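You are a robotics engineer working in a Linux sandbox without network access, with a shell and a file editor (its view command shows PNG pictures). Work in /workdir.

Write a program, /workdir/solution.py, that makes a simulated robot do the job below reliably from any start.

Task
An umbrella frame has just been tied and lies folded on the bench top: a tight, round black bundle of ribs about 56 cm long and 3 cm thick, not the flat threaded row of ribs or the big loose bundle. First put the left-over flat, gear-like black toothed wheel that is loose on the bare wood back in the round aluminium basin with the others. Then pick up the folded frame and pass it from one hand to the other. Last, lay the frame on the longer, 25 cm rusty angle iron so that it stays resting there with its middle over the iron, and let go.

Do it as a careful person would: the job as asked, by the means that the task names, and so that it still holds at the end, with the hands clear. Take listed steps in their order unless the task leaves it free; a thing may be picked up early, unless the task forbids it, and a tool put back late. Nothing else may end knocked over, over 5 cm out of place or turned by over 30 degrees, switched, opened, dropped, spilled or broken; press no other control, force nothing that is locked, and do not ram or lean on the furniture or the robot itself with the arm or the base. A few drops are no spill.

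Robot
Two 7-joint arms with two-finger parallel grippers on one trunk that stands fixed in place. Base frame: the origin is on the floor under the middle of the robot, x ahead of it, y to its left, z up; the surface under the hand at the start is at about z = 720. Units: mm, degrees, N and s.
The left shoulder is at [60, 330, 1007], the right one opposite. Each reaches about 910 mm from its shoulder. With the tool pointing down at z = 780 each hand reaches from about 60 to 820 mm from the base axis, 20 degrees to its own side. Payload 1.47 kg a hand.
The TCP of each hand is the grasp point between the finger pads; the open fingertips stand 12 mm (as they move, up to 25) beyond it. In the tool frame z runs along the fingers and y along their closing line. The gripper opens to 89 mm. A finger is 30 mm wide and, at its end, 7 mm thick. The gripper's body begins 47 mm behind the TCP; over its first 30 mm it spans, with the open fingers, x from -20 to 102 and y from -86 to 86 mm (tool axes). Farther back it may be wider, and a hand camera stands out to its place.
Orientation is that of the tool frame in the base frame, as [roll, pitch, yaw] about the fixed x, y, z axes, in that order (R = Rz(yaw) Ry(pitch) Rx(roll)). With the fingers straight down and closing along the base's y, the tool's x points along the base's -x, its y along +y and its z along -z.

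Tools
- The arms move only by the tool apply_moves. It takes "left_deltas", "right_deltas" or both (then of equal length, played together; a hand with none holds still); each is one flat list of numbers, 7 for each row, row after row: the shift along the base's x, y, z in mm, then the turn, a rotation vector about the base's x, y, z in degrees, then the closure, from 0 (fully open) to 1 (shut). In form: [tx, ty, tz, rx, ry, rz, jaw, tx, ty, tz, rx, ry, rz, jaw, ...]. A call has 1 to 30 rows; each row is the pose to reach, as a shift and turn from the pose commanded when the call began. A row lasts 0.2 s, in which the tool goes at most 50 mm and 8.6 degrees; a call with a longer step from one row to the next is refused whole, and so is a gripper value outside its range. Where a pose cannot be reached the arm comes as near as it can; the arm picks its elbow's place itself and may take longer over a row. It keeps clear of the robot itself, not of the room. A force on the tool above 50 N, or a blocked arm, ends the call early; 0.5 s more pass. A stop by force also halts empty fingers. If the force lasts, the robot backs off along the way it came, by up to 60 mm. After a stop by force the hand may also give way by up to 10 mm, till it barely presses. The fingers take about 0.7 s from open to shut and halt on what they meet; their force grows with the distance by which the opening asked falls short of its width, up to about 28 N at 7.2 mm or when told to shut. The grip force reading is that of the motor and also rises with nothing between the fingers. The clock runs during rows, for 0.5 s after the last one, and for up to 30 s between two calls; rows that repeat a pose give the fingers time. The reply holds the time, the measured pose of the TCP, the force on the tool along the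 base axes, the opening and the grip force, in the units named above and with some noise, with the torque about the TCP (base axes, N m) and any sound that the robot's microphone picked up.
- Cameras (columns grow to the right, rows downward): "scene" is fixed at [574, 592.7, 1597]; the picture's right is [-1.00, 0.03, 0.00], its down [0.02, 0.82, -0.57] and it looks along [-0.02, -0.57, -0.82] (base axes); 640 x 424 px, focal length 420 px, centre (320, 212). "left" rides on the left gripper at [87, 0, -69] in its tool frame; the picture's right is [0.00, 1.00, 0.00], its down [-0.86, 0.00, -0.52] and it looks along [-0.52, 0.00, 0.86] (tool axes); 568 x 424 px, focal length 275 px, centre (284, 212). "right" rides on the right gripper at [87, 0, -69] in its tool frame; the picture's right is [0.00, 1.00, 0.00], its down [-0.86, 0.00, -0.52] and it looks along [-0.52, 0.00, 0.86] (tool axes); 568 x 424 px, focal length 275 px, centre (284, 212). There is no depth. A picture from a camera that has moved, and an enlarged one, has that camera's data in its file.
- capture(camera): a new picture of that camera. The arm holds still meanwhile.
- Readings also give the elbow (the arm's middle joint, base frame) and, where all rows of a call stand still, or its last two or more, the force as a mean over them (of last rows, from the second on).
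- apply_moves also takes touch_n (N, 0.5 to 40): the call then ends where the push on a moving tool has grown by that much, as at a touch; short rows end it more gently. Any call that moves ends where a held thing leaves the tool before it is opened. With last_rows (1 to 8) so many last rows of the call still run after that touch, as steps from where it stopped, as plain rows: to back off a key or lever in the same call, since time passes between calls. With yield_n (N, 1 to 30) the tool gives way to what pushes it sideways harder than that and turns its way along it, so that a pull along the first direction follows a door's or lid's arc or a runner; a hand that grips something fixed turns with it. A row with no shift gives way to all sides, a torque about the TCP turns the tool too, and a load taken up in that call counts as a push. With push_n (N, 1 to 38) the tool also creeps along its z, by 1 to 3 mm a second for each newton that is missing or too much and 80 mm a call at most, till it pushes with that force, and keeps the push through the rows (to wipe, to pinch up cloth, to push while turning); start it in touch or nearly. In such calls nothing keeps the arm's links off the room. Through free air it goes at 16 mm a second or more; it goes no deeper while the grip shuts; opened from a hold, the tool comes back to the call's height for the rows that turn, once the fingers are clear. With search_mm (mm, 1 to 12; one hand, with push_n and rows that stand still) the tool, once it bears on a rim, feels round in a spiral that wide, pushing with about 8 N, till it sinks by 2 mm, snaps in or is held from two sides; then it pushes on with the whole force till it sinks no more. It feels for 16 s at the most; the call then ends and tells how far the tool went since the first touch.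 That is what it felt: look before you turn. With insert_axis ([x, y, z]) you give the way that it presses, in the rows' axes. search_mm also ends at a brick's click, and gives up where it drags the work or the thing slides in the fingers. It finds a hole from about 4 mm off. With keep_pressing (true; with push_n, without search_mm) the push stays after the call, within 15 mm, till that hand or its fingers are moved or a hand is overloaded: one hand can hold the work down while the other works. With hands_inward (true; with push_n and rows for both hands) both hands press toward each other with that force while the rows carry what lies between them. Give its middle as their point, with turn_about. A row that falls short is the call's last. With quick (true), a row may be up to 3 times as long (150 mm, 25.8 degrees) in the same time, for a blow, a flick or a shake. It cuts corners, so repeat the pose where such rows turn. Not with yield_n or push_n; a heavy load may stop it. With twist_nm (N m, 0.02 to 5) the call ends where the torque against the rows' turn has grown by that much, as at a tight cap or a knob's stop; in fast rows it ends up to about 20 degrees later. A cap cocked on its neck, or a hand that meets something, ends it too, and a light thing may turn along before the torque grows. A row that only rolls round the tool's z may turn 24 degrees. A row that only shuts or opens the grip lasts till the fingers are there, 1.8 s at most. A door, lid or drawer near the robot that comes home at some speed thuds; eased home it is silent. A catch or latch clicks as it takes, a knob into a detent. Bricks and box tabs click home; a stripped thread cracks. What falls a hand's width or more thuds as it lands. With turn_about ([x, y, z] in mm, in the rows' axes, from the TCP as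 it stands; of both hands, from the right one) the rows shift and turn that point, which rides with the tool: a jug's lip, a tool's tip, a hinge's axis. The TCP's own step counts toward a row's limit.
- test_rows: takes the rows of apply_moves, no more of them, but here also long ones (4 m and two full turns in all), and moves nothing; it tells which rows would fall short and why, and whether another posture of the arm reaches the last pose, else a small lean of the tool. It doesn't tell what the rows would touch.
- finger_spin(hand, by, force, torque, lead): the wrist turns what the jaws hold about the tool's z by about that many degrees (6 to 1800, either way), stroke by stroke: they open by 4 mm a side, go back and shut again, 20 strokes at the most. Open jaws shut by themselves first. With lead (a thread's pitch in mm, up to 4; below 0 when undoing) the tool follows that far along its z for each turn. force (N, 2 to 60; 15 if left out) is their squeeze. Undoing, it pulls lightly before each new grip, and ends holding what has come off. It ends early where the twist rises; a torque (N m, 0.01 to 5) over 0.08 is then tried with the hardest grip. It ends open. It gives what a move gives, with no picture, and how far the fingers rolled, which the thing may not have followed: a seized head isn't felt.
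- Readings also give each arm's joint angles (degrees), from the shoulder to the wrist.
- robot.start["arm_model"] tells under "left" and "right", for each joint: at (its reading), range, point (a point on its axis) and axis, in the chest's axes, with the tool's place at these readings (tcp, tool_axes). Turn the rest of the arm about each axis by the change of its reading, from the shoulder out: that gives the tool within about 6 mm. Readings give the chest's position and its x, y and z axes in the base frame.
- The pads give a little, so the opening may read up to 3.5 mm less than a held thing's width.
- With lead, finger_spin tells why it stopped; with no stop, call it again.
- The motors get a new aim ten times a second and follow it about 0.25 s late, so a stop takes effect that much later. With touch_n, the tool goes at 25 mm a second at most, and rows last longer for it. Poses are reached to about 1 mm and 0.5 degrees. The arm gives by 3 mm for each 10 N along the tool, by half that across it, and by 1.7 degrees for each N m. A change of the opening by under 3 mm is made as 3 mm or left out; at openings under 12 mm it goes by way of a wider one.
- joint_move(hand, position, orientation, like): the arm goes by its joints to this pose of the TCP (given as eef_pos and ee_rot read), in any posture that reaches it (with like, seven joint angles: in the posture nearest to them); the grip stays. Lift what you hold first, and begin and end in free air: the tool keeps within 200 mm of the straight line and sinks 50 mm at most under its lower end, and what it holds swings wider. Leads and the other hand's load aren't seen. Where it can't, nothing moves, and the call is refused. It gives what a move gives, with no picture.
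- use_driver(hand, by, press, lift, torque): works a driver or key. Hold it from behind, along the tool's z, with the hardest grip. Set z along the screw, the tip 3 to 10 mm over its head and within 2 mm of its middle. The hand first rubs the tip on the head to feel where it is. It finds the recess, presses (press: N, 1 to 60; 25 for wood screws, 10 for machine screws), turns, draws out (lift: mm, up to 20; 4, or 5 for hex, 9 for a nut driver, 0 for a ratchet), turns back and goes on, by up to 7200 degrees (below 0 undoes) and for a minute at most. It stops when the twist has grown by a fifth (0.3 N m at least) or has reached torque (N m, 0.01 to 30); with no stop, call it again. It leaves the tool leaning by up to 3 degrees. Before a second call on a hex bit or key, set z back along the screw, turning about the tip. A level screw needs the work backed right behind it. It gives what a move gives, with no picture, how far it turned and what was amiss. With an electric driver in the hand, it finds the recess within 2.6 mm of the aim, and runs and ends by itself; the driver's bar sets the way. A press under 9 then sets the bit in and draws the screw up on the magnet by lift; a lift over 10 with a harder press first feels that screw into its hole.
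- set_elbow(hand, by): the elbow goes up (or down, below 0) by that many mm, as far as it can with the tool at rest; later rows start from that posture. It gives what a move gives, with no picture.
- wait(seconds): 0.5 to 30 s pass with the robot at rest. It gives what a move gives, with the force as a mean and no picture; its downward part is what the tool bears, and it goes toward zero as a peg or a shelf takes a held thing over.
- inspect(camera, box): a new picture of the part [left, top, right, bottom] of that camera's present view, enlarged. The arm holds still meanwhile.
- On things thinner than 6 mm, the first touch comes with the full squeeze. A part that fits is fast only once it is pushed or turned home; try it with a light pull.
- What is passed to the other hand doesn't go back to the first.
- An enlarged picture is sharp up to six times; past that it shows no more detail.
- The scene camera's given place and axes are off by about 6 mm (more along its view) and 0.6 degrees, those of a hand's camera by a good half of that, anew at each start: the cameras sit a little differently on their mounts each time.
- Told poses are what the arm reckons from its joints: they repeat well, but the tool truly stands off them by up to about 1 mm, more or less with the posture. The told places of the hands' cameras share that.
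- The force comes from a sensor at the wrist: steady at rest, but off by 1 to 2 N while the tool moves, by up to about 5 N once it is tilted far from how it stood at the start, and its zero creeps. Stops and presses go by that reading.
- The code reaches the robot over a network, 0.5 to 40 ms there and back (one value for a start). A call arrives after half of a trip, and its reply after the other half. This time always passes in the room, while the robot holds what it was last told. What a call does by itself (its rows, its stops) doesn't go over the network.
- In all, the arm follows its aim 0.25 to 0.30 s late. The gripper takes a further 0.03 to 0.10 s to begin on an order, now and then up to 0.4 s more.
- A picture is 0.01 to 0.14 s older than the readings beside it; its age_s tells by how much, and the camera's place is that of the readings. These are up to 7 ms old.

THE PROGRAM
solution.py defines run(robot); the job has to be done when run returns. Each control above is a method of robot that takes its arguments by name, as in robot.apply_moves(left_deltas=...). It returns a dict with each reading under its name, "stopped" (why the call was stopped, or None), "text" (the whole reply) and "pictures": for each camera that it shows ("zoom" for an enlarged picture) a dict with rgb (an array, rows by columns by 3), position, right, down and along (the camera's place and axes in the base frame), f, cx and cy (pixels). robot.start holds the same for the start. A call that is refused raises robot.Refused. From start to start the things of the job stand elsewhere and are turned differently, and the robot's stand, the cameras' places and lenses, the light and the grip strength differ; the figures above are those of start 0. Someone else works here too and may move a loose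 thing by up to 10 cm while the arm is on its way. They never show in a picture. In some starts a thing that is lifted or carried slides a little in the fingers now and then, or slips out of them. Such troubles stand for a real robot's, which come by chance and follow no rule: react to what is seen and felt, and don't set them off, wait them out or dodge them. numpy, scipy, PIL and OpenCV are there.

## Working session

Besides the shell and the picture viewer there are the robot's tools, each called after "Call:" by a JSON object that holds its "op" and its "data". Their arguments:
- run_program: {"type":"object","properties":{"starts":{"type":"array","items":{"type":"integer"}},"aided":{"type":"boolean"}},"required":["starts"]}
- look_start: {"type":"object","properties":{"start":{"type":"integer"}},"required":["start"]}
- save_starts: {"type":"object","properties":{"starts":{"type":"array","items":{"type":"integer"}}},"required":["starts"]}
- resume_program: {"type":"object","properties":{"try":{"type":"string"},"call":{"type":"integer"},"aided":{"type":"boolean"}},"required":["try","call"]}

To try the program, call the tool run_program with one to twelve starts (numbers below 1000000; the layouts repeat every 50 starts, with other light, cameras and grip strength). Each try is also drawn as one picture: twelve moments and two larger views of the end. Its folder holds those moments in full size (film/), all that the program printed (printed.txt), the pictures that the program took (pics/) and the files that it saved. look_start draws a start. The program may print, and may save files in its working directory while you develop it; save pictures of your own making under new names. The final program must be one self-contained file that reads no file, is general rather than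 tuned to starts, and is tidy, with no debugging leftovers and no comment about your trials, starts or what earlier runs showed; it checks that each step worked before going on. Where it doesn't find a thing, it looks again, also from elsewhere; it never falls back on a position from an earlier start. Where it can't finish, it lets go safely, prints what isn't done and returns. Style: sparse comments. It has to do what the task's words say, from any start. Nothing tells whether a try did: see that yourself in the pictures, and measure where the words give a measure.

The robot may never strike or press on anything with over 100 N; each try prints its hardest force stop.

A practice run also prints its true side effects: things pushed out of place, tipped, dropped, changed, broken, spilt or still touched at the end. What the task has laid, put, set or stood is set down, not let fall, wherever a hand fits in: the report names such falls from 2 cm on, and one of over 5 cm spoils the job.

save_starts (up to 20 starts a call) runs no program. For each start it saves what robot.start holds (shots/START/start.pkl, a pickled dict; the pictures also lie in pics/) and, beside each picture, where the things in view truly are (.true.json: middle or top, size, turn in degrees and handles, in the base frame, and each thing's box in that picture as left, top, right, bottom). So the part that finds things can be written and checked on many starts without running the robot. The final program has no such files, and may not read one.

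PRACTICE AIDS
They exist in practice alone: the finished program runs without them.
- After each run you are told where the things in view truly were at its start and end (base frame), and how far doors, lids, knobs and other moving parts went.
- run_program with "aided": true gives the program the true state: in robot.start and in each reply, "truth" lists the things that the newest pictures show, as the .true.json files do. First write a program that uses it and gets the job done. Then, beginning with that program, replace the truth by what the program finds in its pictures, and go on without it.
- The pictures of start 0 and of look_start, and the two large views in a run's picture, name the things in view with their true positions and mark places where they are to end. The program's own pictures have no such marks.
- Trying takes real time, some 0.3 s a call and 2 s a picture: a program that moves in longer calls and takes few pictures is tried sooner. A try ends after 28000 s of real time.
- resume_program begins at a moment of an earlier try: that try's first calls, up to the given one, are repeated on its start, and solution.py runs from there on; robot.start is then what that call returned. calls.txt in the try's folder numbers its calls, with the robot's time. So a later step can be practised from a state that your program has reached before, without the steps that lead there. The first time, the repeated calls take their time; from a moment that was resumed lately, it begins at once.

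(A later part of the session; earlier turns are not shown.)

```bash
cd /workdir && cat dev/mk.sh && wc -l dev/p*.py solution.py && cat dev/p1_vision.py
```

```text
cd /workdir/dev
cat p1_vision.py p2_plan.py p3_arms.py p4_job.py > final.py
if [ "$1" = final ]; then cp final.py ../solution.py; else cat final.py p9_debug.py $1 > ../solution.py; fi
python3 -c "import ast;ast.parse(open('/workdir/solution.py').read())"
   408 dev/p1_vision.py
   283 dev/p2_plan.py
   168 dev/p3_arms.py
   420 dev/p4_job.py
    83 dev/p9_debug.py
  1279 solution.py
  2641 total
"""Put the loose wheel in the basin, hand the folded frame over and lay it across the angle iron."""
from collections import namedtuple
from contextlib import suppress

import cv2
import numpy as np
from scipy.optimize import least_squares, minimize
from scipy.spatial.transform import Rotation

BENCH = 720.0
WHEEL_R, WHEEL_H = 12.0, 13.0
BASIN_R, BASIN_H, HEAP_H = 160.0, 60.0, 53.5
FRAME_HALF, FRAME_R = 280.0, 13.0
IRON_HALF, IRON_H = 120.5, 28.0
AREA = (140.0, 1160.0, -860.0, 660.0)
UP = np.array([0.0, 0.0, 1.0])

Rod = namedtuple("Rod", "middle axis")
Pose = namedtuple("Pose", "point axes")
Sighting = namedtuple("Sighting", "rod length has_end")


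class Failure(Exception):
    pass


def unit(v):
    return v / np.linalg.norm(v)


def heading(yaw, rise=0.0):
    yaw, rise = np.radians([yaw, rise])
    return np.array([np.cos(yaw) * np.cos(rise), np.sin(yaw) * np.cos(rise), np.sin(rise)])


def bearing(v):
    return float(np.degrees(np.arctan2(v[1], v[0])))


def elevation(v):
    return float(np.degrees(np.arcsin(np.clip(unit(v)[2], -1, 1))))


def wrap(angle):
    return (angle + 180.0) % 360.0 - 180.0


def flat_distance(a, b):
    return np.linalg.norm(np.asarray(a)[..., :2] - np.asarray(b)[..., :2], axis=-1)


def rod_distance(points, rod, half):
    """Distance in plan from points to a rod's centre line."""
    offset = np.asarray(points)[..., :2] - rod.middle[:2]
    way = unit(rod.axis[:2])
    along = np.clip(offset @ way, -half, half)
    return np.linalg.norm(offset - along[..., None] * way, axis=-1)


def fingertip(opening):
    """How far the fingertips stand beyond the TCP; they swing on 55 mm links."""
    return np.sqrt(55.0 ** 2 - (opening / 2 - 9.0) ** 2) - 30.0


# ---------------------------------------------------------------- seeing

def plane(height, cell, area=AREA):
    x, y = np.meshgrid(np.arange(area[0], area[1], cell), np.arange(area[2], area[3], cell), indexing="ij")
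    return np.dstack([x, y, np.full(x.shape, BENCH + height)])


def around(point, reach):
    return point[0] - reach, point[0] + reach, point[1] - reach, point[1] + reach


def ring(inner, outer):
    n = int(np.ceil(outer))
    r = np.hypot(*np.mgrid[-n:n + 1, -n:n + 1])
    return ((r >= inner) & (r <= outer)).astype(np.float32)


def mean_under(kernel, value, weight, least):
    """Weighted mean under a sliding kernel; it fades where less than `least` of the kernel is seen."""
    kernel = kernel / kernel.sum()
    total, seen = (cv2.filter2D(m.astype(np.float32), -1, kernel, borderType=cv2.BORDER_CONSTANT)
                   for m in (value * weight, weight))
    return total / np.maximum(seen, least)


def peak(score):
    return np.unravel_index(np.argmax(score), score.shape)


class View:
    """A picture as maps: tone is 1 on wood, about 0.5 on rusty iron and 0 on black or grey things."""

    WOOD_WARMTH = 0.55

    def __init__(self, picture, hand=None, wood=None):
        self.position = np.asarray(picture["position"], float)
        self.axes = np.array([picture["right"], picture["down"], picture["along"]], float)
        self.f, self.centre = picture["f"], np.array([picture["cx"], picture["cy"]]) - 0.5
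        self.error = 3.0 if hand else 12.0
        rgb = cv2.GaussianBlur(picture["rgb"].astype(np.float32), (0, 0), 0.8) + 4.0
        self.clear = np.ones(rgb.shape[:2], np.float32)
        if hand:
            self.hide_fingers(*hand)
        warmth = np.log(rgb[..., 0] / rgb[..., 2])
        redness = np.log(rgb[..., 0] / rgb[..., 1])
        light = rgb.mean(axis=2)
        self.wood = wood or self.wood_colour(warmth, redness, light)
        self.tone = 1 + (warmth - self.wood[0]) / self.WOOD_WARMTH
        self.redness = redness - self.wood[1]
        self.light = light / self.wood[2]
        self.colour = (np.abs(self.tone) * self.light).astype(np.float32)

    def wood_colour(self, warmth, redness, light):
        points = plane(0, 8, (300, 850, -550, 100))
        seen = self.sample(self.clear, points) > 0.99
        warmth, redness, light = (self.sample(m, points)[seen] for m in (warmth, redness, light))
        warm = warmth > np.percentile(warmth, 85) - 0.2
        pale = warm & (light >= np.percentile(light[warm], 70))
        return tuple(float(np.median(m[pale])) for m in (warmth, redness, light))

    def hide_fingers(self, tcp, axes, opening):
        tip = fingertip(opening) + 3
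        for side in (-1, 1):
            corners = [(x, side * (opening / 2 + y), z) for x in (-18, 18)
                       for y, z in ((-2, tip), (10, tip), (-2, -45), (45, -45))]
            outline = cv2.convexHull(self.pixels(tcp + np.array(corners) @ axes.T).astype(np.int32))
            cv2.fillConvexPoly(self.clear, outline, 0.0)

    def pixels(self, points):
        local = (points - self.position) @ self.axes.T
        pixels = self.centre + self.f * local[..., :2] / np.maximum(local[..., 2:], 1e-3)
        return np.clip(pixels, -9000, 9000).astype(np.float32)

    def sample(self, image, points):
        pixels = self.pixels(points)
        return cv2.remap(image, pixels[..., 0], pixels[..., 1], cv2.INTER_LINEAR)

    def thin_black(self, points, cell):
        """How fully narrow black things cover the coloured ground, and where that can be told."""
        seen = self.sample(self.clear, points) > 0.99
        colour = self.sample(self.colour, points) * seen
        disc = ring(0, 24 / cell).astype(np.uint8)
        ground = cv2.morphologyEx(cv2.blur(colour, (3, 3)), cv2.MORPH_CLOSE, disc)
        known = seen & (ground > 0.2 * self.sample(self.light, points).clip(0.6, None))
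        cover = np.clip((1 - colour / np.maximum(ground, 1e-3) - 0.15) / 0.65, 0, 1)
        return cover * known, known.astype(np.float32)

    def bare(self, points):
        """Where the top is plainly bare: pale or red-stained wood, or blue cloth."""
        tone, redness, light = (self.sample(m, points) for m in (self.tone, self.redness, self.light))
        wood = (tone > 0.68) & (tone < 1.6) & (redness > -0.1) & ((light > 0.5) | (redness > 0.05))
        cloth = (tone < -0.6) & (light > 0.3)
        steep = flat_distance(points, self.position) < 1.6 * (self.position[2] - BENCH)
        return (wood | cloth) & steep & (self.sample(self.clear, points) > 0.99)

    def behind(self, solids, points, cell):
        """The cells of a level plane that convex solids, given by their corners, hide from this camera."""
        hidden = np.zeros(points.shape[:2], np.uint8)
        for corners in solids:
            rays = corners - self.position
            cast = self.position + rays * (points[0, 0, 2] - self.position[2]) / np.minimum(rays[:, 2:], -5)
            cells = np.rint((cast - points[0, 0])[:, 1::-1] / cell).astype(np.int32)
            cv2.fillConvexPoly(hidden, cv2.convexHull(cells), 1)
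        return hidden > 0

    def iron_evidence(self):
        """+1 on what looks like rusty iron, -1 on wood, 0 on whatever may hide either."""
        tone = cv2.GaussianBlur(self.tone, (0, 0), 0.8)
        evidence = np.interp(tone, [0.12, 0.28, 0.6, 0.82], [0, 1, 1, -1])
        return (evidence * self.clear * (self.light > 0.25)).astype(np.float32)


def best_bar(value, cell, length, width, margin, contrast):
    """Score, cell and yaw of the bar-shaped patch of a plan map that stands out most from its margin."""
    reach = int((length / 2 + 60) / cell)
    x, y = np.mgrid[-reach:reach + 1, -reach:reach + 1] * cell
    best = (-np.inf, None, None)
    for yaw in np.arange(0, 180, 3.0):
        c, s, _ = heading(yaw)
        beyond, beside = np.abs(x * c + y * s) - length / 2, np.abs(y * c - x * s) - width / 2
        inside = (beyond <= 0) & (beside <= 0)
        flanks = (beyond <= 0) & (beside >= margin[0]) & (beside <= margin[1])
        ends = (beside <= 0) & (beyond >= margin[0]) & (beyond <= 2 * margin[1])
        kernel = inside / inside.sum() - contrast[0] * flanks / flanks.sum() - contrast[1] * ends / ends.sum()
        score = cv2.filter2D(value.astype(np.float32), -1, kernel.astype(np.float32), borderType=cv2.BORDER_CONSTANT)
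        at = peak(score)
        if score[at] > best[0]:
            best = (float(score[at]), at, yaw)
    return best


def find_basin(views, near=None):
    """The middle of the bright rim round the dark heap; near a known place, part of the rim will do."""
    cell = 4.0
    points = plane(BASIN_H, cell, AREA if near is None else around(near, 2 * BASIN_R))
    rim, heap = ring(148 / cell, 158 / cell), ring(0, 125 / cell)
    total, count = 0, 0
    for view in views:
        seen = view.sample(view.clear, points)
        grey = np.abs(view.sample(view.tone, points)) < 0.45
        light = view.sample(view.light, points)
        total = total + np.stack([grey & (light > 0.75), grey & (light < 0.6)]) * seen
        count = count + seen
    shares, seen = total / np.maximum(count, 1e-3), np.minimum(count, 1)
    least = 0.5 if near is None else 0.25
    score = mean_under(rim, shares[0], seen, least) * mean_under(heap, shares[1], seen, least)
    at = peak(score)
    return points[at] if score[at] > (0.3 if near is None else 0.45) else None


def find_hollows(views, basin):
    """Spots on the heap as (height round the spot, spot), from the level at which the pictures agree best."""
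    def blur(image):
        return cv2.GaussianBlur(image, (0, 0), 2.5)

    cell, levels = 1.5, np.arange(30, 75, 1.5)
    images, agreement, seen = [np.log(view.light) for view in views], [], True
    for level in levels:
        points = plane(level, cell, around(basin, 125))
        seen = seen & np.all([view.sample(view.clear, points) > 0.99 for view in views], axis=0)
        detail = np.array([plan - blur(plan) for plan in map(View.sample, views, images, [points] * len(views))])
        agreement.append(blur(detail.mean(axis=0) ** 2) / (blur((detail ** 2).mean(axis=0)) + 1e-5))
    relief = cv2.medianBlur(levels[np.argmax(agreement, axis=0)].astype(np.float32), 5)
    relief[~seen] = 2 * BASIN_H
    discs = [ring(0, radius / cell) for radius in (WHEEL_R, 2 * WHEEL_R)]
    height = np.mean([cv2.dilate(relief, disc.astype(np.uint8)) + cv2.filter2D(relief, -1, disc / disc.sum())
                      for disc in discs], axis=0) / 2
    height, points = height[::3, ::3], points[::3, ::3]
    inside = (flat_distance(points, basin) < 95) & (height < BASIN_H + 5)
    return list(zip(height[inside], points[inside]))


def find_wheels(view, solids, area=AREA, cell=2.0):
    """Wheel-sized black discs with bare wood round them, as (score, middle), the best first."""
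    points = plane(WHEEL_H / 2, cell, area)
    cover, known = view.thin_black(points, cell)
    seen = (view.sample(view.clear, points) > 0.99) & ~view.behind(solids, points, cell)
    disc, halo = ring(0, 11 / cell), ring(19 / cell, 28 / cell)
    tone = view.sample(view.tone, points)
    open_ground = known * (1 - cover) * (tone > 0.3) * (tone < 1.7)
    score = mean_under(disc, cover, seen, 0.9) * mean_under(halo, open_ground, seen, 0.5) ** 2
    found = []
    for _ in range(4):
        at = peak(score)
        if score[at] < 0.3:
            break
        middle = points[at]
        for _ in range(3):
            weight = cover * seen * (flat_distance(points, middle) < 18)
            middle = np.tensordot(weight, points, 2) / weight.sum()
        found.append((float(score[at]), middle))
        score[flat_distance(points, middle) < 40] = 0
    return found


def find_iron(views, near=None):
    """The angle iron's ridge, from a fit of its two faces to the pictures."""
    cell = 4.0
    area = AREA if near is None else around(near, 280)
    points = plane(IRON_H / 3, cell, area)
    maps = [view.iron_evidence() for view in views]
    evidence = np.array([view.sample(m, points) for view, m in zip(views, maps)])
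    evidence = evidence.sum(axis=0) / np.maximum(np.abs(evidence).sum(axis=0), 1)
    score, at, yaw = best_bar(evidence, cell, 2 * IRON_HALF, 44, (16, 28), (0.25, 0.25))
    if score < (1.1 if near is None else 0.9):
        return None
    along, across = np.meshgrid(np.linspace(-IRON_HALF, IRON_HALF, 121), np.linspace(-27.5, 27.5, 28))

    def misfit(pose):
        axis, side = heading(pose[2]), heading(pose[2] + 90)
        middle = np.array([pose[0], pose[1], BENCH + IRON_H])
        faces = middle + along[..., None] * axis + across[..., None] * side - np.abs(across)[..., None] * UP
        normals = np.sign(across)[..., None] * side + UP
        total = 0.0
        for view, image in zip(views, maps):
            sight = view.position - middle
            facing = np.maximum(normals @ unit(sight), 0)
            total -= (view.sample(image, faces) * facing).mean() * 1e6 / (sight @ sight) / view.error
        return total

    pose = np.array([*points[at][:2], yaw])
    for step in (8.0, 3.0):
        simplex = np.vstack([pose, pose + np.diag([step, step, step / 3])])
        pose = minimize(misfit, pose, method="Nelder-Mead",
                        options={"initial_simplex": simplex, "xatol": 0.1, "fatol": 1e-3}).x
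    return Rod(np.array([pose[0], pose[1], BENCH + IRON_H]), heading(pose[2]))


def trace_frame(view, guess, leeway):
    """Two points on the frame's line in one picture, and those of its ends that show."""
    cell = 2.0
    side = unit(np.cross(guess.axis, guess.middle - view.position))
    along, across = np.arange(-440, 441, cell), np.arange(-leeway - 50, leeway + 51, cell)

    def strip(shift, slope, across):
        offsets = across[None, :] + shift + slope * along[:, None]
        return guess.middle + along[:, None, None] * guess.axis + offsets[..., None] * side

    cover, _ = view.thin_black(strip(0, 0, across), cell)
    bars = cv2.filter2D(cover.astype(np.float32), -1, np.float32([[-1] * 4 + [0] * 4 + [1] * 9 + [0] * 4 + [-1] * 4]) / 9)
    rows = np.flatnonzero(np.abs(along) <= FRAME_HALF)
    shift, slope = np.meshgrid(np.arange(-leeway, leeway + 1, cell), np.arange(-leeway, leeway + 1, 4.0) / FRAME_HALF)
    columns = np.rint((shift[..., None] + slope[..., None] * along[rows] - across[0]) / cell).astype(int)
    at = peak(bars[rows, columns.clip(0, len(across) - 1)].sum(axis=-1))
    shift, slope = shift[at], slope[at]
    across = np.arange(-50, 51, cell)
    core, flanks = np.abs(across) <= 18, (np.abs(across) > 20) & (np.abs(across) < 30)
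    for _ in range(2):
        cover, known = view.thin_black(strip(shift, slope, across), cell)
        width = cover[:, core].sum(axis=1) * cell
        visible = known[:, np.abs(across) <= 20].min(axis=1) > 0
        solid = visible & (width > 13) & (cover[:, flanks].mean(axis=1) < 0.25)
        if solid.sum() * cell < 70:
            return None
        centres = (cover[solid][:, core] @ across[core]) * cell / width[solid]
        more_slope, more_shift = np.polyfit(along[solid], centres, 1)
        shift, slope = shift + more_shift, slope + more_slope
    section = np.median(cover[solid], axis=0)
    if (section > section.max() / 2).sum() * cell > 2.4 * FRAME_R:
        return None
    line = strip(shift, slope, np.zeros(1))[:, 0]
    filled = cv2.blur(cover[:, np.abs(across) <= 4].mean(axis=1, keepdims=True), (1, 3))[:, 0] > 0.4
    on_wood = visible & (view.sample(view.tone, strip(shift, slope, across[core])).min(axis=1) > -0.35)
    fits = np.convolve(visible * np.where(filled, 1.0, -1.0), np.ones(len(rows)), "same") - np.abs(along) / 50
    ends = {}
    for sign in (-1, 1):
        beyond = sign * (along - along[np.argmax(fits)]) - FRAME_HALF
        for k in np.flatnonzero((np.abs(beyond) <= 20) & (np.abs(along) < along[-10]))[::-sign]:
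            inner, outer = k - sign * np.arange(36), k + sign * np.arange(1, 9)
            if filled[k] and solid[inner].mean() > 0.55 and not filled[outer].any():
                if on_wood[k - 9:k + 9].all():
                    ends[sign] = line[k] + sign * guess.axis * cell / 2
                break
    return line[np.flatnonzero(solid)[[0, -1]]], ends


def fit_frame(views, guess, prior, leeway=40):
    """The frame in space from its traces; prior(rod) gives scaled residuals of what else is known."""
    rod = guess
    for _ in range(2):
        traces = [(view, trace_frame(view, rod, leeway)) for view in views]
        traces = [(view, *trace) for view, trace in traces if trace]
        if not traces:
            return None

        def residuals(p):
            trial = Rod(p[:3], heading(p[3], p[4]))
            out = [*prior(trial), *(trial.middle - guess.middle) / 300]
            for view, line, ends in traces:
                normal = unit(np.cross(trial.axis, trial.middle - view.position))
                out += [(point - trial.middle) @ normal / view.error for point in line]
                for sign, point in ends.items():
                    end = trial.middle + sign * FRAME_HALF * trial.axis - view.position
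                    out.append(end @ np.cross(normal, unit(point - view.position)) / (1.5 * view.error))
            return out

        p = least_squares(residuals, [*rod.middle, bearing(rod.axis), elevation(rod.axis)],
                          loss="soft_l1", x_scale=[1, 1, 1, 0.2, 0.2]).x
        rod, leeway = Rod(p[:3], heading(p[3], p[4])), 24
    return Sighting(rod, sum(np.linalg.norm(line[1] - line[0]) for _, line, _ in traces),
                    any(ends for _, _, ends in traces))


def over_ridge(rod, iron):
    """Where the rod crosses the iron's ridge in plan: the distances from the middle of each, or None."""
    ways = np.array([rod.axis[:2], -iron.axis[:2]]).T
    if abs(np.linalg.det(ways)) < 0.1:
        return None
    on_rod, on_iron = np.linalg.solve(ways, (iron.middle - rod.middle)[:2])
    return (on_rod, on_iron) if abs(on_rod) < FRAME_HALF and abs(on_iron) < IRON_HALF else None


def find_frame(views, iron):
    """The frame where it lies: flat on the bench, across the iron or propped on something else."""
    def low(rod):
        return [(rod.middle[2] + end * rod.axis[2] - BENCH - 2 * FRAME_R) / 40 for end in (-FRAME_HALF, FRAME_HALF)]

    def end_down(rod):
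        return [(rod.middle[2] - FRAME_HALF * abs(rod.axis[2]) - BENCH - FRAME_R) / 2]

    def flat(rod):
        return end_down(rod) + [rod.axis[2] * FRAME_HALF]

    def on_ridge(rod):
        normal = unit(np.cross(rod.axis, iron.axis))
        return end_down(rod) + [((rod.middle - iron.middle) @ normal * np.sign(normal[2]) - FRAME_R) / 2]

    cell = 4.0
    points = plane(2 * FRAME_R, cell)
    sightings = []
    for view in views:
        score, at, yaw = best_bar(view.thin_black(points, cell)[0], cell, 2 * FRAME_HALF, 18, (8, 17), (1, 0))
        sighting = fit_frame(views, Rod(points[at], heading(yaw)), low) if score > 0.25 else None
        if sighting and sighting.has_end and sighting.length > 350 and abs(elevation(sighting.rod.axis)) < 16:
            sightings.append(sighting)
    if not sightings:
        return None
    rod = max(sightings, key=lambda found: found.length).rod
    if iron is not None and over_ridge(rod, iron):
        prior = on_ridge
    else:
        prior = flat if abs(elevation(rod.axis)) < 5 else end_down
    sighting = fit_frame(views, rod, prior, leeway=24)
    return sighting.rod if sighting else rod
```

```bash
cd /workdir && cat dev/p2_plan.py
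```

```text
# ---------------------------------------------------------------- planning

SHOULDERS = {"left": np.array([60.0, 330.0, 1007.0]), "right": np.array([60.0, -330.0, 1007.0])}
SIDE = {"left": 1, "right": -1}
OTHER = {"left": "right", "right": "left"}
REACH = 626.0
WHEEL_OPENING, FRAME_OPENING = 46.0, 48.0
GRIP_OFFSET, GRIP_DEPTH = 70.0, 2.0
OVERHANG = 9.0
LEANS = (0, -8, 8, -16, 16, -23, 23, -30, 30)


def tool(yaw, pitch=0.0, roll=0.0):
    return Rotation.from_euler("xyz", [180 + roll, pitch, yaw], degrees=True).as_matrix()


def raised(pose, by):
    return Pose(pose.point + by * UP, pose.axes)


def stretch(hand, pose):
    """Distance from the shoulder to the wrist."""
    arm = pose.point - 247 * pose.axes[:, 2] - SHOULDERS[hand]
    along = arm @ pose.axes[:, 2]
    return float(np.hypot(along, np.sqrt(max(arm @ arm - along ** 2, 0)) - 76))


def drawn_in(hand, pose, reach):
    inward = heading(bearing(SHOULDERS[hand] - pose.point))
    return Pose(pose.point + max(stretch(hand, pose) - reach, 0) * inward, pose.axes)


def twist(hand, pose):
    """Roughly the last joint's angle; its dead zone is where the camera side faces the shoulder."""
    return wrap(bearing(pose.axes[:, 0]) - bearing(pose.point - SHOULDERS[hand]))


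def lookout(hand, place):
    """A pose at this place with the camera looking ahead, as far as the wrist allows."""
    point = np.array(place, float)
    outward = bearing(point - SHOULDERS[hand])
    return Pose(point, tool(outward - SIDE[hand] * min(180 + SIDE[hand] * outward, 160)))


def hand_outline(pose, opening):
    """Points on the underside of the fingers, the body and the camera."""
    tip, half = fingertip(opening), opening / 2
    points = [(x, side * y, z) for x in (-15, 0, 15) for side in (-1, 1)
              for y, z in ((half, tip), (half + 7, tip), (half + 14, tip - 18), (half + 28, -15), (half + 42, -47))]
    points += [(x, y, -47) for x in (60, 102) for y in (-20, 20)]
    return pose.point + np.array(points) @ pose.axes.T


def frame_outline(rod):
    """Points on the frame's underside, with a margin."""
    stations = np.linspace(-FRAME_HALF - 12, FRAME_HALF + 12, 40)[:, None]
    side = heading(bearing(rod.axis) + 90)
    return np.vstack([rod.middle + stations * rod.axis + across * side for across in (-20, 0, 20)]) - FRAME_R * UP


def lowest_tip(pose, opening):
    corners = [(x, side * (opening / 2 + 3), fingertip(opening)) for x in (-15, 15) for side in (-1, 1)]
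    return float((pose.point + np.array(corners) @ pose.axes.T)[:, 2].min())


def to_tool(rod, pose):
    axis = rod.axis @ pose.axes
    return Rod((rod.middle - pose.point) @ pose.axes, -axis if axis[0] > 0 else axis)


def from_tool(grip, pose):
    return Rod(pose.point + pose.axes @ grip.middle, pose.axes @ grip.axis)


def holding_pose(grip, rod, roll=0.0):
    """The hand's pose that puts a held frame at rod, whose axis points from the hand to the middle."""
    own = unit(np.cross([0, 0, 1], -grip.axis))
    level = Rotation.from_rotvec(rod.axis * roll, degrees=True).apply(unit(np.cross(UP, rod.axis)))
    axes = (np.array([rod.axis, level, np.cross(rod.axis, level)]).T
            @ np.array([grip.axis, own, np.cross(grip.axis, own)]))
    return Pose(rod.middle - axes @ grip.middle, axes)


def gripping_pose(rod, offset, pitch=0.0, roll=0.0):
    """The hand's pose round the frame, offset from its middle against its axis, clear of the bench."""
    axis = heading(180, 0) @ Rotation.from_euler("y", pitch, degrees=True).as_matrix()
    pose = holding_pose(Rod(np.array([0, 0, GRIP_DEPTH]) + offset * axis, axis), rod, roll)
    short = BENCH + 2 - min(lowest_tip(pose, width) for width in (2 * FRAME_R, FRAME_OPENING))
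    return Pose(pose.point + max(short, 0) / pose.axes[2, 2] * pose.axes[:, 2], pose.axes)


class Bench:
    """What stands on the bench, as heights with sloping skirts."""

    CELL, SLOPE, CLUTTER = 4.0, 2.0, 55.0

    def __init__(self):
        self.points = plane(0, self.CELL)
        self.flat = np.zeros(self.points.shape[:2], bool)
        self.clutter, self.front = None, None
        self.basin = self.frame = self.iron = None

    def chart(self, views, wheel=None):
        for view in views:
            self.flat |= view.bare(self.points)
        for rod, half, radius in ((self.frame, FRAME_HALF, 28), (self.iron, IRON_HALF, 46)):
            if rod is not None:
                self.flat |= rod_distance(self.points, rod, half) < radius
        if wheel is not None:
            self.flat |= flat_distance(self.points, wheel) < 24
        flat = cv2.morphologyEx(self.flat.astype(np.uint8), cv2.MORPH_CLOSE, np.ones((2, 2), np.uint8))
        first = int(np.argmax(flat.sum(axis=1) * self.CELL > 300))
        self.front = self.points[first, 0, 0]
        flat[:first + 2] = 1
        gap = cv2.distanceTransform(flat, cv2.DIST_L2, 5) * self.CELL
        self.clutter = np.maximum(self.CLUTTER - 1.5 * self.SLOPE * gap, 0)

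    def solids(self):
        """The corners of the basin, the frame and the iron."""
        circle = np.array([heading(angle) for angle in range(0, 360, 10)])
        solids = [np.vstack([self.basin + BASIN_R * circle, self.basin + (BASIN_R - 35) * circle - BASIN_H * UP])]
        for rod, half, section in ((self.frame, FRAME_HALF, (FRAME_R + 2) * circle[:, :2]),
                                   (self.iron, IRON_HALF, [(0, 2), (-30, -IRON_H), (30, -IRON_H)])):
            if rod is not None:
                across = np.array(section) @ [heading(bearing(rod.axis) + 90), UP]
                solids.append(np.vstack([rod.middle + end * rod.axis + across for end in (-half - 3, half + 3)]))
        return solids

    def height(self, points, frame=True, iron=True):
        cells = np.rint((points[:, :2] - [AREA[0], AREA[2]]) / self.CELL).astype(int)
        heights = [self.clutter[tuple(cells.clip(0, np.array(self.clutter.shape) - 1).T)],
                   np.where(points[:, 0] < self.front, 25.0, 0.0)]
        shapes = [(300, flat_distance(points, shoulder) - 85, 10) for shoulder in SHOULDERS.values()]
        shapes += [(300, points[:, 0] - 80, 10), (BASIN_H + 8, flat_distance(points, self.basin) - BASIN_R, 3)]
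        if frame and self.frame is not None:
            rise = (points[:, :2] - self.frame.middle[:2]) @ self.frame.axis[:2] * self.frame.axis[2]
            top = self.frame.middle[2] + rise + FRAME_R - BENCH
            shapes.append((top, rod_distance(points, self.frame, FRAME_HALF) - FRAME_R, 3.5))
        if iron and self.iron is not None:
            shapes.append((IRON_H + 2, rod_distance(points, self.iron, IRON_HALF), 1))
        heights += [top - slope * np.maximum(distance, 0) for top, distance, slope in shapes]
        return BENCH + np.max(heights, axis=0)

    def intrusion(self, points, **things):
        depth = np.maximum(self.height(points, **things) - points[:, 2], 0)
        return float(depth.max() + 2 * depth.mean())


def strain(hand, pose):
    """A cost for poses near the end of the arm's reach or of the wrist's turn, or under the other arm."""
    far = max(stretch(hand, pose), stretch(hand, raised(pose, 60))) - REACH
    across = max(380 - flat_distance(pose.point, SHOULDERS[OTHER[hand]]), 0)
    turned = max(abs(twist(hand, pose)) - 150, 0)
    return (max(far + 25, 0) / 25) ** 2 + 2 * max(far, 0) + (turned / 12) ** 2 + (across / 40) ** 2


def least_cost(options):
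    return min((option[0] for option in options), default=np.inf)


def pinch_pose(point, yaw, pitch, aside=0.0):
    """The fingers round a wheel that rests at this point; leaning fingers take it with their lower corners."""
    pose = Pose(point, tool(yaw, pitch))
    corner = np.sign(pitch) * np.interp(abs(pitch), [0, 16, 30], [0, 7, 10])
    tip = (aside + corner) * heading(yaw) + fingertip(2 * WHEEL_R) * pose.axes[:, 2]
    return Pose(point - tip * [1, 1, 0] + (point[2] + 1.5 - lowest_tip(pose, 2 * WHEEL_R)) * UP, pose.axes)


def wheel_grasps(bench, hand, wheel):
    """(cost, pose) for ways to pinch the wheel; the hand leans only so that both tips stay level."""
    options = []
    for yaw in range(-180, 180, 10):
        for pitch, aside in [(pitch, 0) for pitch in LEANS] + [(0, aside) for aside in (-8, -5, 5, 8)]:
            pose = pinch_pose(np.array([wheel[0], wheel[1], BENCH]), yaw, pitch, aside)
            outline = hand_outline(pose, WHEEL_OPENING)
            if (flat_distance(outline, bench.basin)[outline[:, 2] < BENCH + BASIN_H] > BASIN_R).all():
                cost = strain(hand, pose) + (pitch / 14) ** 2 + (pitch / 23) ** 4 + (aside / 6) ** 2
                options.append((cost + bench.intrusion(outline) / 2, pose))
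    return options


def basin_poses(bench, hand):
    """(cost, pose) for ways to set the wheel on the heap."""
    options = []
    inward = heading(bearing(SHOULDERS[hand] - bench.basin))
    for off_centre in (0, 35, 65, 90):
        spot = np.array([*bench.basin[:2], BENCH + HEAP_H]) + off_centre * inward
        for yaw in range(-180, 180, 10):
            for pitch in LEANS[:-2]:
                pose = pinch_pose(spot, yaw, pitch)
                options.append((strain(hand, pose) + (pitch / 14) ** 2 + (off_centre / 55) ** 2, pose))
    return options


def release_poses(hand, here, grip, hollows):
    """(cost, pose) for ways to hold the wheel just over a hollow of the heap, best of all level."""
    axis = here.axes @ grip.axis
    levelling = unit(np.cross(axis * axis[2] + 1e-6, UP)) * (90 - abs(elevation(axis)))
    options = []
    for share in (0, 0.5, 1):
        pose = Pose(np.zeros(3), Rotation.from_rotvec(share * levelling, degrees=True).as_matrix() @ here.axes)
        wheel = from_tool(grip, pose)
        bottom = wheel.middle[2] - WHEEL_R * np.hypot(*wheel.axis[:2]) - WHEEL_H / 2 * abs(wheel.axis[2])
        offset = np.array([*wheel.middle[:2], min(bottom, lowest_tip(pose, 2 * WHEEL_R))])
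        for height, spot in hollows:
            pose = Pose(np.array([*spot[:2], BENCH + HEAP_H]) - offset, pose.axes)
            options.append((height + strain(hand, pose) + (90 - abs(elevation(wheel.axis))) / 5, pose))
    return options


def relay_poses(bench, hand):
    """(cost, pose) for ways to set the wheel on a free spot that the other hand reaches too."""
    options = []
    for spot in plane(0, 30, (400, 650, -200, 100)).reshape(-1, 3):
        poses = {either: pinch_pose(spot, bearing(spot - SHOULDERS[either]) + 90, 0) for either in SIDE}
        cost = sum(strain(either, pose) + bench.intrusion(hand_outline(pose, 89)) for either, pose in poses.items())
        options.append((cost, poses[hand]))
    return options


def frame_grasps(bench, hand, passing):
    """(cost, pose) for ways to take the frame where it lies."""
    options = []
    for sign in (-1, 1):
        rod = Rod(bench.frame.middle, sign * bench.frame.axis)
        for offset in GRIP_OFFSET + np.array([0, -15, 15, 35, 60, 90]):
            for pitch in (0, 8, 16):
                for roll in (0, -8, 8, -16, 16):
                    pose = gripping_pose(rod, offset, pitch, roll)
                    cost = strain(hand, pose) + ((offset - GRIP_OFFSET) / 22) ** 2 + (pitch / 8) ** 2 + (roll / 8) ** 2
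                    cost += bench.intrusion(hand_outline(pose, FRAME_OPENING), frame=False) / 3
                    if passing:
                        cost += 2 * (1 + SIDE[hand] * rod.axis[1])
                    options.append((cost, pose))
    return options


def watching_poses(hand, rod, working):
    """(cost, pose) for places from which a free hand sees the frame from the side, well off the working arm."""
    options = []
    shoulder = SHOULDERS[OTHER[hand]]
    arm = Rod((shoulder + working) / 2, working - shoulder)
    for point in plane(360, 50, (300, 700, -550, 400)).reshape(-1, 3):
        if rod_distance(point, arm, flat_distance(shoulder, working) / 2) < 300 or (point - working)[1] * SIDE[hand] < 100:
            continue
        sight = rod.middle - point
        aslant = abs(np.cross(rod.axis, sight)[2])
        for swing in (-25, 0, 25):
            for pitch in (0, 10, 20):
                pose = Pose(point, tool(bearing(-sight) + swing, pitch))
                cost = np.linalg.norm(sight) / 100 - min(aslant, 300) / 60 + abs(swing) / 25
                options.append((cost + strain(hand, pose) + ((66 + elevation(sight) - pitch) / 15) ** 2, pose))
    return options


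def resting_rod(iron, shift, skew, way):
    """The frame across the ridge, its middle just on the side whose end lies on the bench; axis uphill."""
    rise = np.degrees(np.arcsin(IRON_H / (FRAME_HALF + OVERHANG - 10)))
    axis = heading(bearing(iron.axis) + 90 * way + skew, rise)
    return Rod(iron.middle + shift * iron.axis + FRAME_R * UP - OVERHANG * axis, axis)


def lay_options(bench, hand, grip):
    """(cost, pose, (shift, skew, way), sign, roll) for ways to lay the held frame across the iron."""
    options = []
    for shift in (0, -25, 25, -50, 50):
        for skew in range(-50, 51, 5):
            for way in (-1, 1):
                rod = resting_rod(bench.iron, shift, skew, way)
                belly = frame_outline(rod)
                cost = (skew / 25) ** 2 + (skew / 42) ** 6 + (shift / 25) ** 2
                cost += bench.intrusion(belly + 2 * UP, frame=False, iron=False) / 4
                cost += 50 * (belly[0, 0] < bench.front + 20)
                for sign in (-1, 1):
                    for roll in (0, -8, 8, -16, 16):
                        pose = holding_pose(grip, Rod(rod.middle, sign * rod.axis), roll)
                        effort = strain(hand, pose) + (roll / 9) ** 2
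                        if cost + effort < 30:
                            effort += bench.intrusion(hand_outline(pose, 40) - 2 * UP, frame=False) / 3
                        options.append((cost + effort, pose, (shift, skew, way), sign, roll))
    return options
```

```bash
cd /workdir && cat dev/p3_arms.py
```

```text
# ---------------------------------------------------------------- moving

TRAVEL = BENCH + 170


def aloft(hand, pose):
    return drawn_in(hand, raised(pose, max(TRAVEL - pose.point[2], 0)), REACH - 10)


class Arms:
    def __init__(self, robot):
        self.robot = robot
        self.state = dict(robot.start)
        self.jaw = {hand: 1 - min(self.width(hand) / 89, 1) for hand in SIDE}
        self.first_poses = {hand: self.pose(hand) for hand in SIDE}
        self.wood = {}

    def look(self, camera):
        picture = self.robot.capture(camera=camera)["pictures"][camera]
        view = View(picture, (*self.pose(camera), self.width(camera)) if camera in SIDE else None, self.wood.get(camera))
        self.wood[camera] = view.wood
        return view

    def pose(self, hand):
        axes = Rotation.from_euler("xyz", self.state[hand + "_ee_rot"], degrees=True).as_matrix()
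        return Pose(np.array(self.state[hand + "_eef_pos"], float), axes)

    def width(self, hand):
        return self.state[hand + "_grip_width"]

    def is_at(self, hand, goal):
        pose = self.pose(hand)
        turn = Rotation.from_matrix(pose.axes @ goal.axes.T).magnitude()
        return np.linalg.norm(pose.point - goal.point) < 4 and np.degrees(turn) < 2.5

    def posture(self, hand, pose):
        """Joint angles for the pose with the elbow upright, or None if there are none."""
        model = self.robot.start["arm_model"][hand]
        centres, axes = np.array(model["point"]) + self.robot.start["chest position"], np.array(model["axis"])

        def misfit(angles):
            point, frame = self.first_poses[hand]
            turns = Rotation.from_rotvec(axes * (angles - model["at"])[:, None], degrees=True).as_matrix()
            for centre, turn in zip(centres[::-1], turns[::-1]):
                point, frame = centre + turn @ (point - centre), turn @ frame
            return [*(point - pose.point), *200 * (frame - pose.axes).ravel(), angles[2] / 20]

        low, high = np.array(model["range"]).T + [[3], [-3]]
        seed = [-SIDE[hand] * bearing(pose.point - SHOULDERS[hand]), 20, 0, 100, 0, 60, SIDE[hand] * twist(hand, pose)]
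        fit = least_squares(misfit, np.clip(seed, low + 1, high - 1), bounds=(low, high), max_nfev=40)
        return [float(angle) for angle in fit.x] if np.linalg.norm(fit.fun) < 2 else None

    def yaw(self, hand):
        """The tool's yaw, counted on through full turns as the last joint has it."""
        pose = self.pose(hand)
        guess = bearing(pose.point - SHOULDERS[hand]) + SIDE[hand] * self.state[hand + "_joint angles"][6]
        return guess + wrap(bearing(pose.axes[:, 0]) - guess)

    @staticmethod
    def yaw_for(hand, pose, start):
        """The pose's yaw within the wrist's range; in the dead zone, on the side nearer to start."""
        centre, angle = bearing(pose.point - SHOULDERS[hand]), twist(hand, pose)
        return min((centre + angle + turn for turn in (-360, 0, 360) if abs(angle + turn) <= 188),
                   key=lambda yaw: abs(yaw - start))

    def turn_to(self, hand, pose):
        return abs(self.yaw_for(hand, pose, self.yaw(hand)) - self.yaw(hand))

    def path(self, hand, goals, step, turn):
        """Poses a row apart through the goals, eased at both ends of each leg."""
        here, yaw, poses = self.pose(hand), self.yaw(hand), []
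        for goal in goals:
            angles = []
            for pose, pose_yaw in ((here, yaw), (goal, self.yaw_for(hand, goal, yaw))):
                roll, pitch, _ = Rotation.from_matrix(pose.axes).as_euler("xyz", degrees=True)
                angles.append(np.array([pose_yaw, pitch, wrap(roll - 180)]))
            change = angles[1] - angles[0]
            rows = max(np.linalg.norm(goal.point - here.point) / step, np.abs(change).sum() / turn)
            speeds = np.ones(int(np.ceil(rows)) + 1)
            speeds[[0, -1]] = 0.5
            reach = max(REACH - 10, stretch(hand, here), stretch(hand, goal))
            for part in np.cumsum(speeds) / speeds.sum():
                pose = Pose(here.point + part * (goal.point - here.point), tool(*(angles[0] + part * change)))
                poses.append(drawn_in(hand, pose, reach))
            here, yaw = goal, angles[1][0]
        return poses

    def rows(self, hand, poses):
        here, rows, last = self.pose(hand), [], np.zeros(3)
        for pose in poses:
            turn = Rotation.from_matrix(pose.axes @ here.axes.T).as_rotvec(degrees=True)
            if np.linalg.norm(turn - last) > 180:
                turn = turn - 360 * unit(turn)
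            rows += [*(pose.point - here.point), *turn, self.jaw[hand]]
            last = turn
        return {hand + "_deltas": [float(value) for value in rows]}

    def can_follow(self, hand, poses):
        reply = self.robot.test_rows(**self.rows(hand, poses[::-int(np.ceil(len(poses) / 30))][::-1]))
        return not any("fall short" in key for key in reply)

    def follow(self, hand, poses, **limits):
        """False if the hand was stopped or fell short."""
        for first in range(0, len(poses), 30):
            self.state.update(self.robot.apply_moves(**self.rows(hand, poses[first:first + 30]), **limits))
            if self.state["stopped"] or not self.is_at(hand, poses[first:first + 30][-1]):
                return False
        return True

    def move(self, hand, *goals, opening=None, step=36.0, turn=7.0):
        if opening is not None:
            self.jaw[hand] = 1 - opening / 89
        return self.follow(hand, self.path(hand, goals, step, turn))

    def draw_back(self, hand, by, opening=None):
        here = self.pose(hand)
        self.move(hand, Pose(here.point - by * here.axes[:, 2], here.axes), opening=opening, step=10)

    def feel(self, hand, goal, force, step=4.0):
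        """Goes slowly toward the goal; False if a touch stopped it."""
        return self.follow(hand, self.path(hand, [goal], step, 2), touch_n=force)

    def set_fingers(self, hand, opening):
        self.jaw[hand] = 1 - opening / 89
        self.state.update(self.robot.apply_moves(**{hand + "_deltas": [0, 0, 0, 0, 0, 0, self.jaw[hand]] * 3}))

    def swing(self, hand, goal, opening=None):
        """Goes clear of the bench, then by the joints to a goal in free air, with the elbow upright."""
        here = self.pose(hand)
        if here.point[2] < TRAVEL - 5:
            self.move(hand, aloft(hand, here))
        angles = self.posture(hand, goal)
        orientation = Rotation.from_matrix(goal.axes).as_euler("xyz", degrees=True)
        try:
            self.state.update(self.robot.joint_move(hand=hand, position=goal.point.tolist(),
                                                    orientation=orientation.tolist(), **{"like": angles} if angles else {}))
        except self.robot.Refused:
            return self.move(hand, goal, opening=opening)
        if opening is not None and abs(self.width(hand) - opening) > 3:
            self.set_fingers(hand, opening)
        return self.is_at(hand, goal)

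    def hover(self, hand, goal, opening=None):
        here, over = self.pose(hand), []
        if flat_distance(here.point, goal.point) > 120 or self.turn_to(hand, goal) > 30:
            self.swing(hand, aloft(hand, goal))
        elif flat_distance(here.point, goal.point) > 20:
            over = [raised(pose, max(BENCH + 115 - pose.point[2], 0)) for pose in (here, goal)]
        return self.move(hand, *over, goal, opening=opening)

    def choose(self, hand, options, route=None):
        """The cheapest of (cost, pose, ...) that the arm can take, along route(option) if that is given."""
        options = sorted(options, key=lambda option: option[0])[:400]
        options.sort(key=lambda option: option[0] + self.turn_to(hand, option[1]) / (90 if route else 200))
        refused = []
        for option in options:
            pose = option[1]
            if any(abs(twist(hand, pose) - twist(hand, other)) < 8 and pose.axes[:, 2] @ other.axes[:, 2] > 0.995
                   and flat_distance(pose.point, other.point) < 20 for other in refused):
                continue
            if self.can_follow(hand, route(option)) if route else self.posture(hand, pose):
                return option
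            refused.append(pose)
            if len(refused) == 20:
                break
        return None
```

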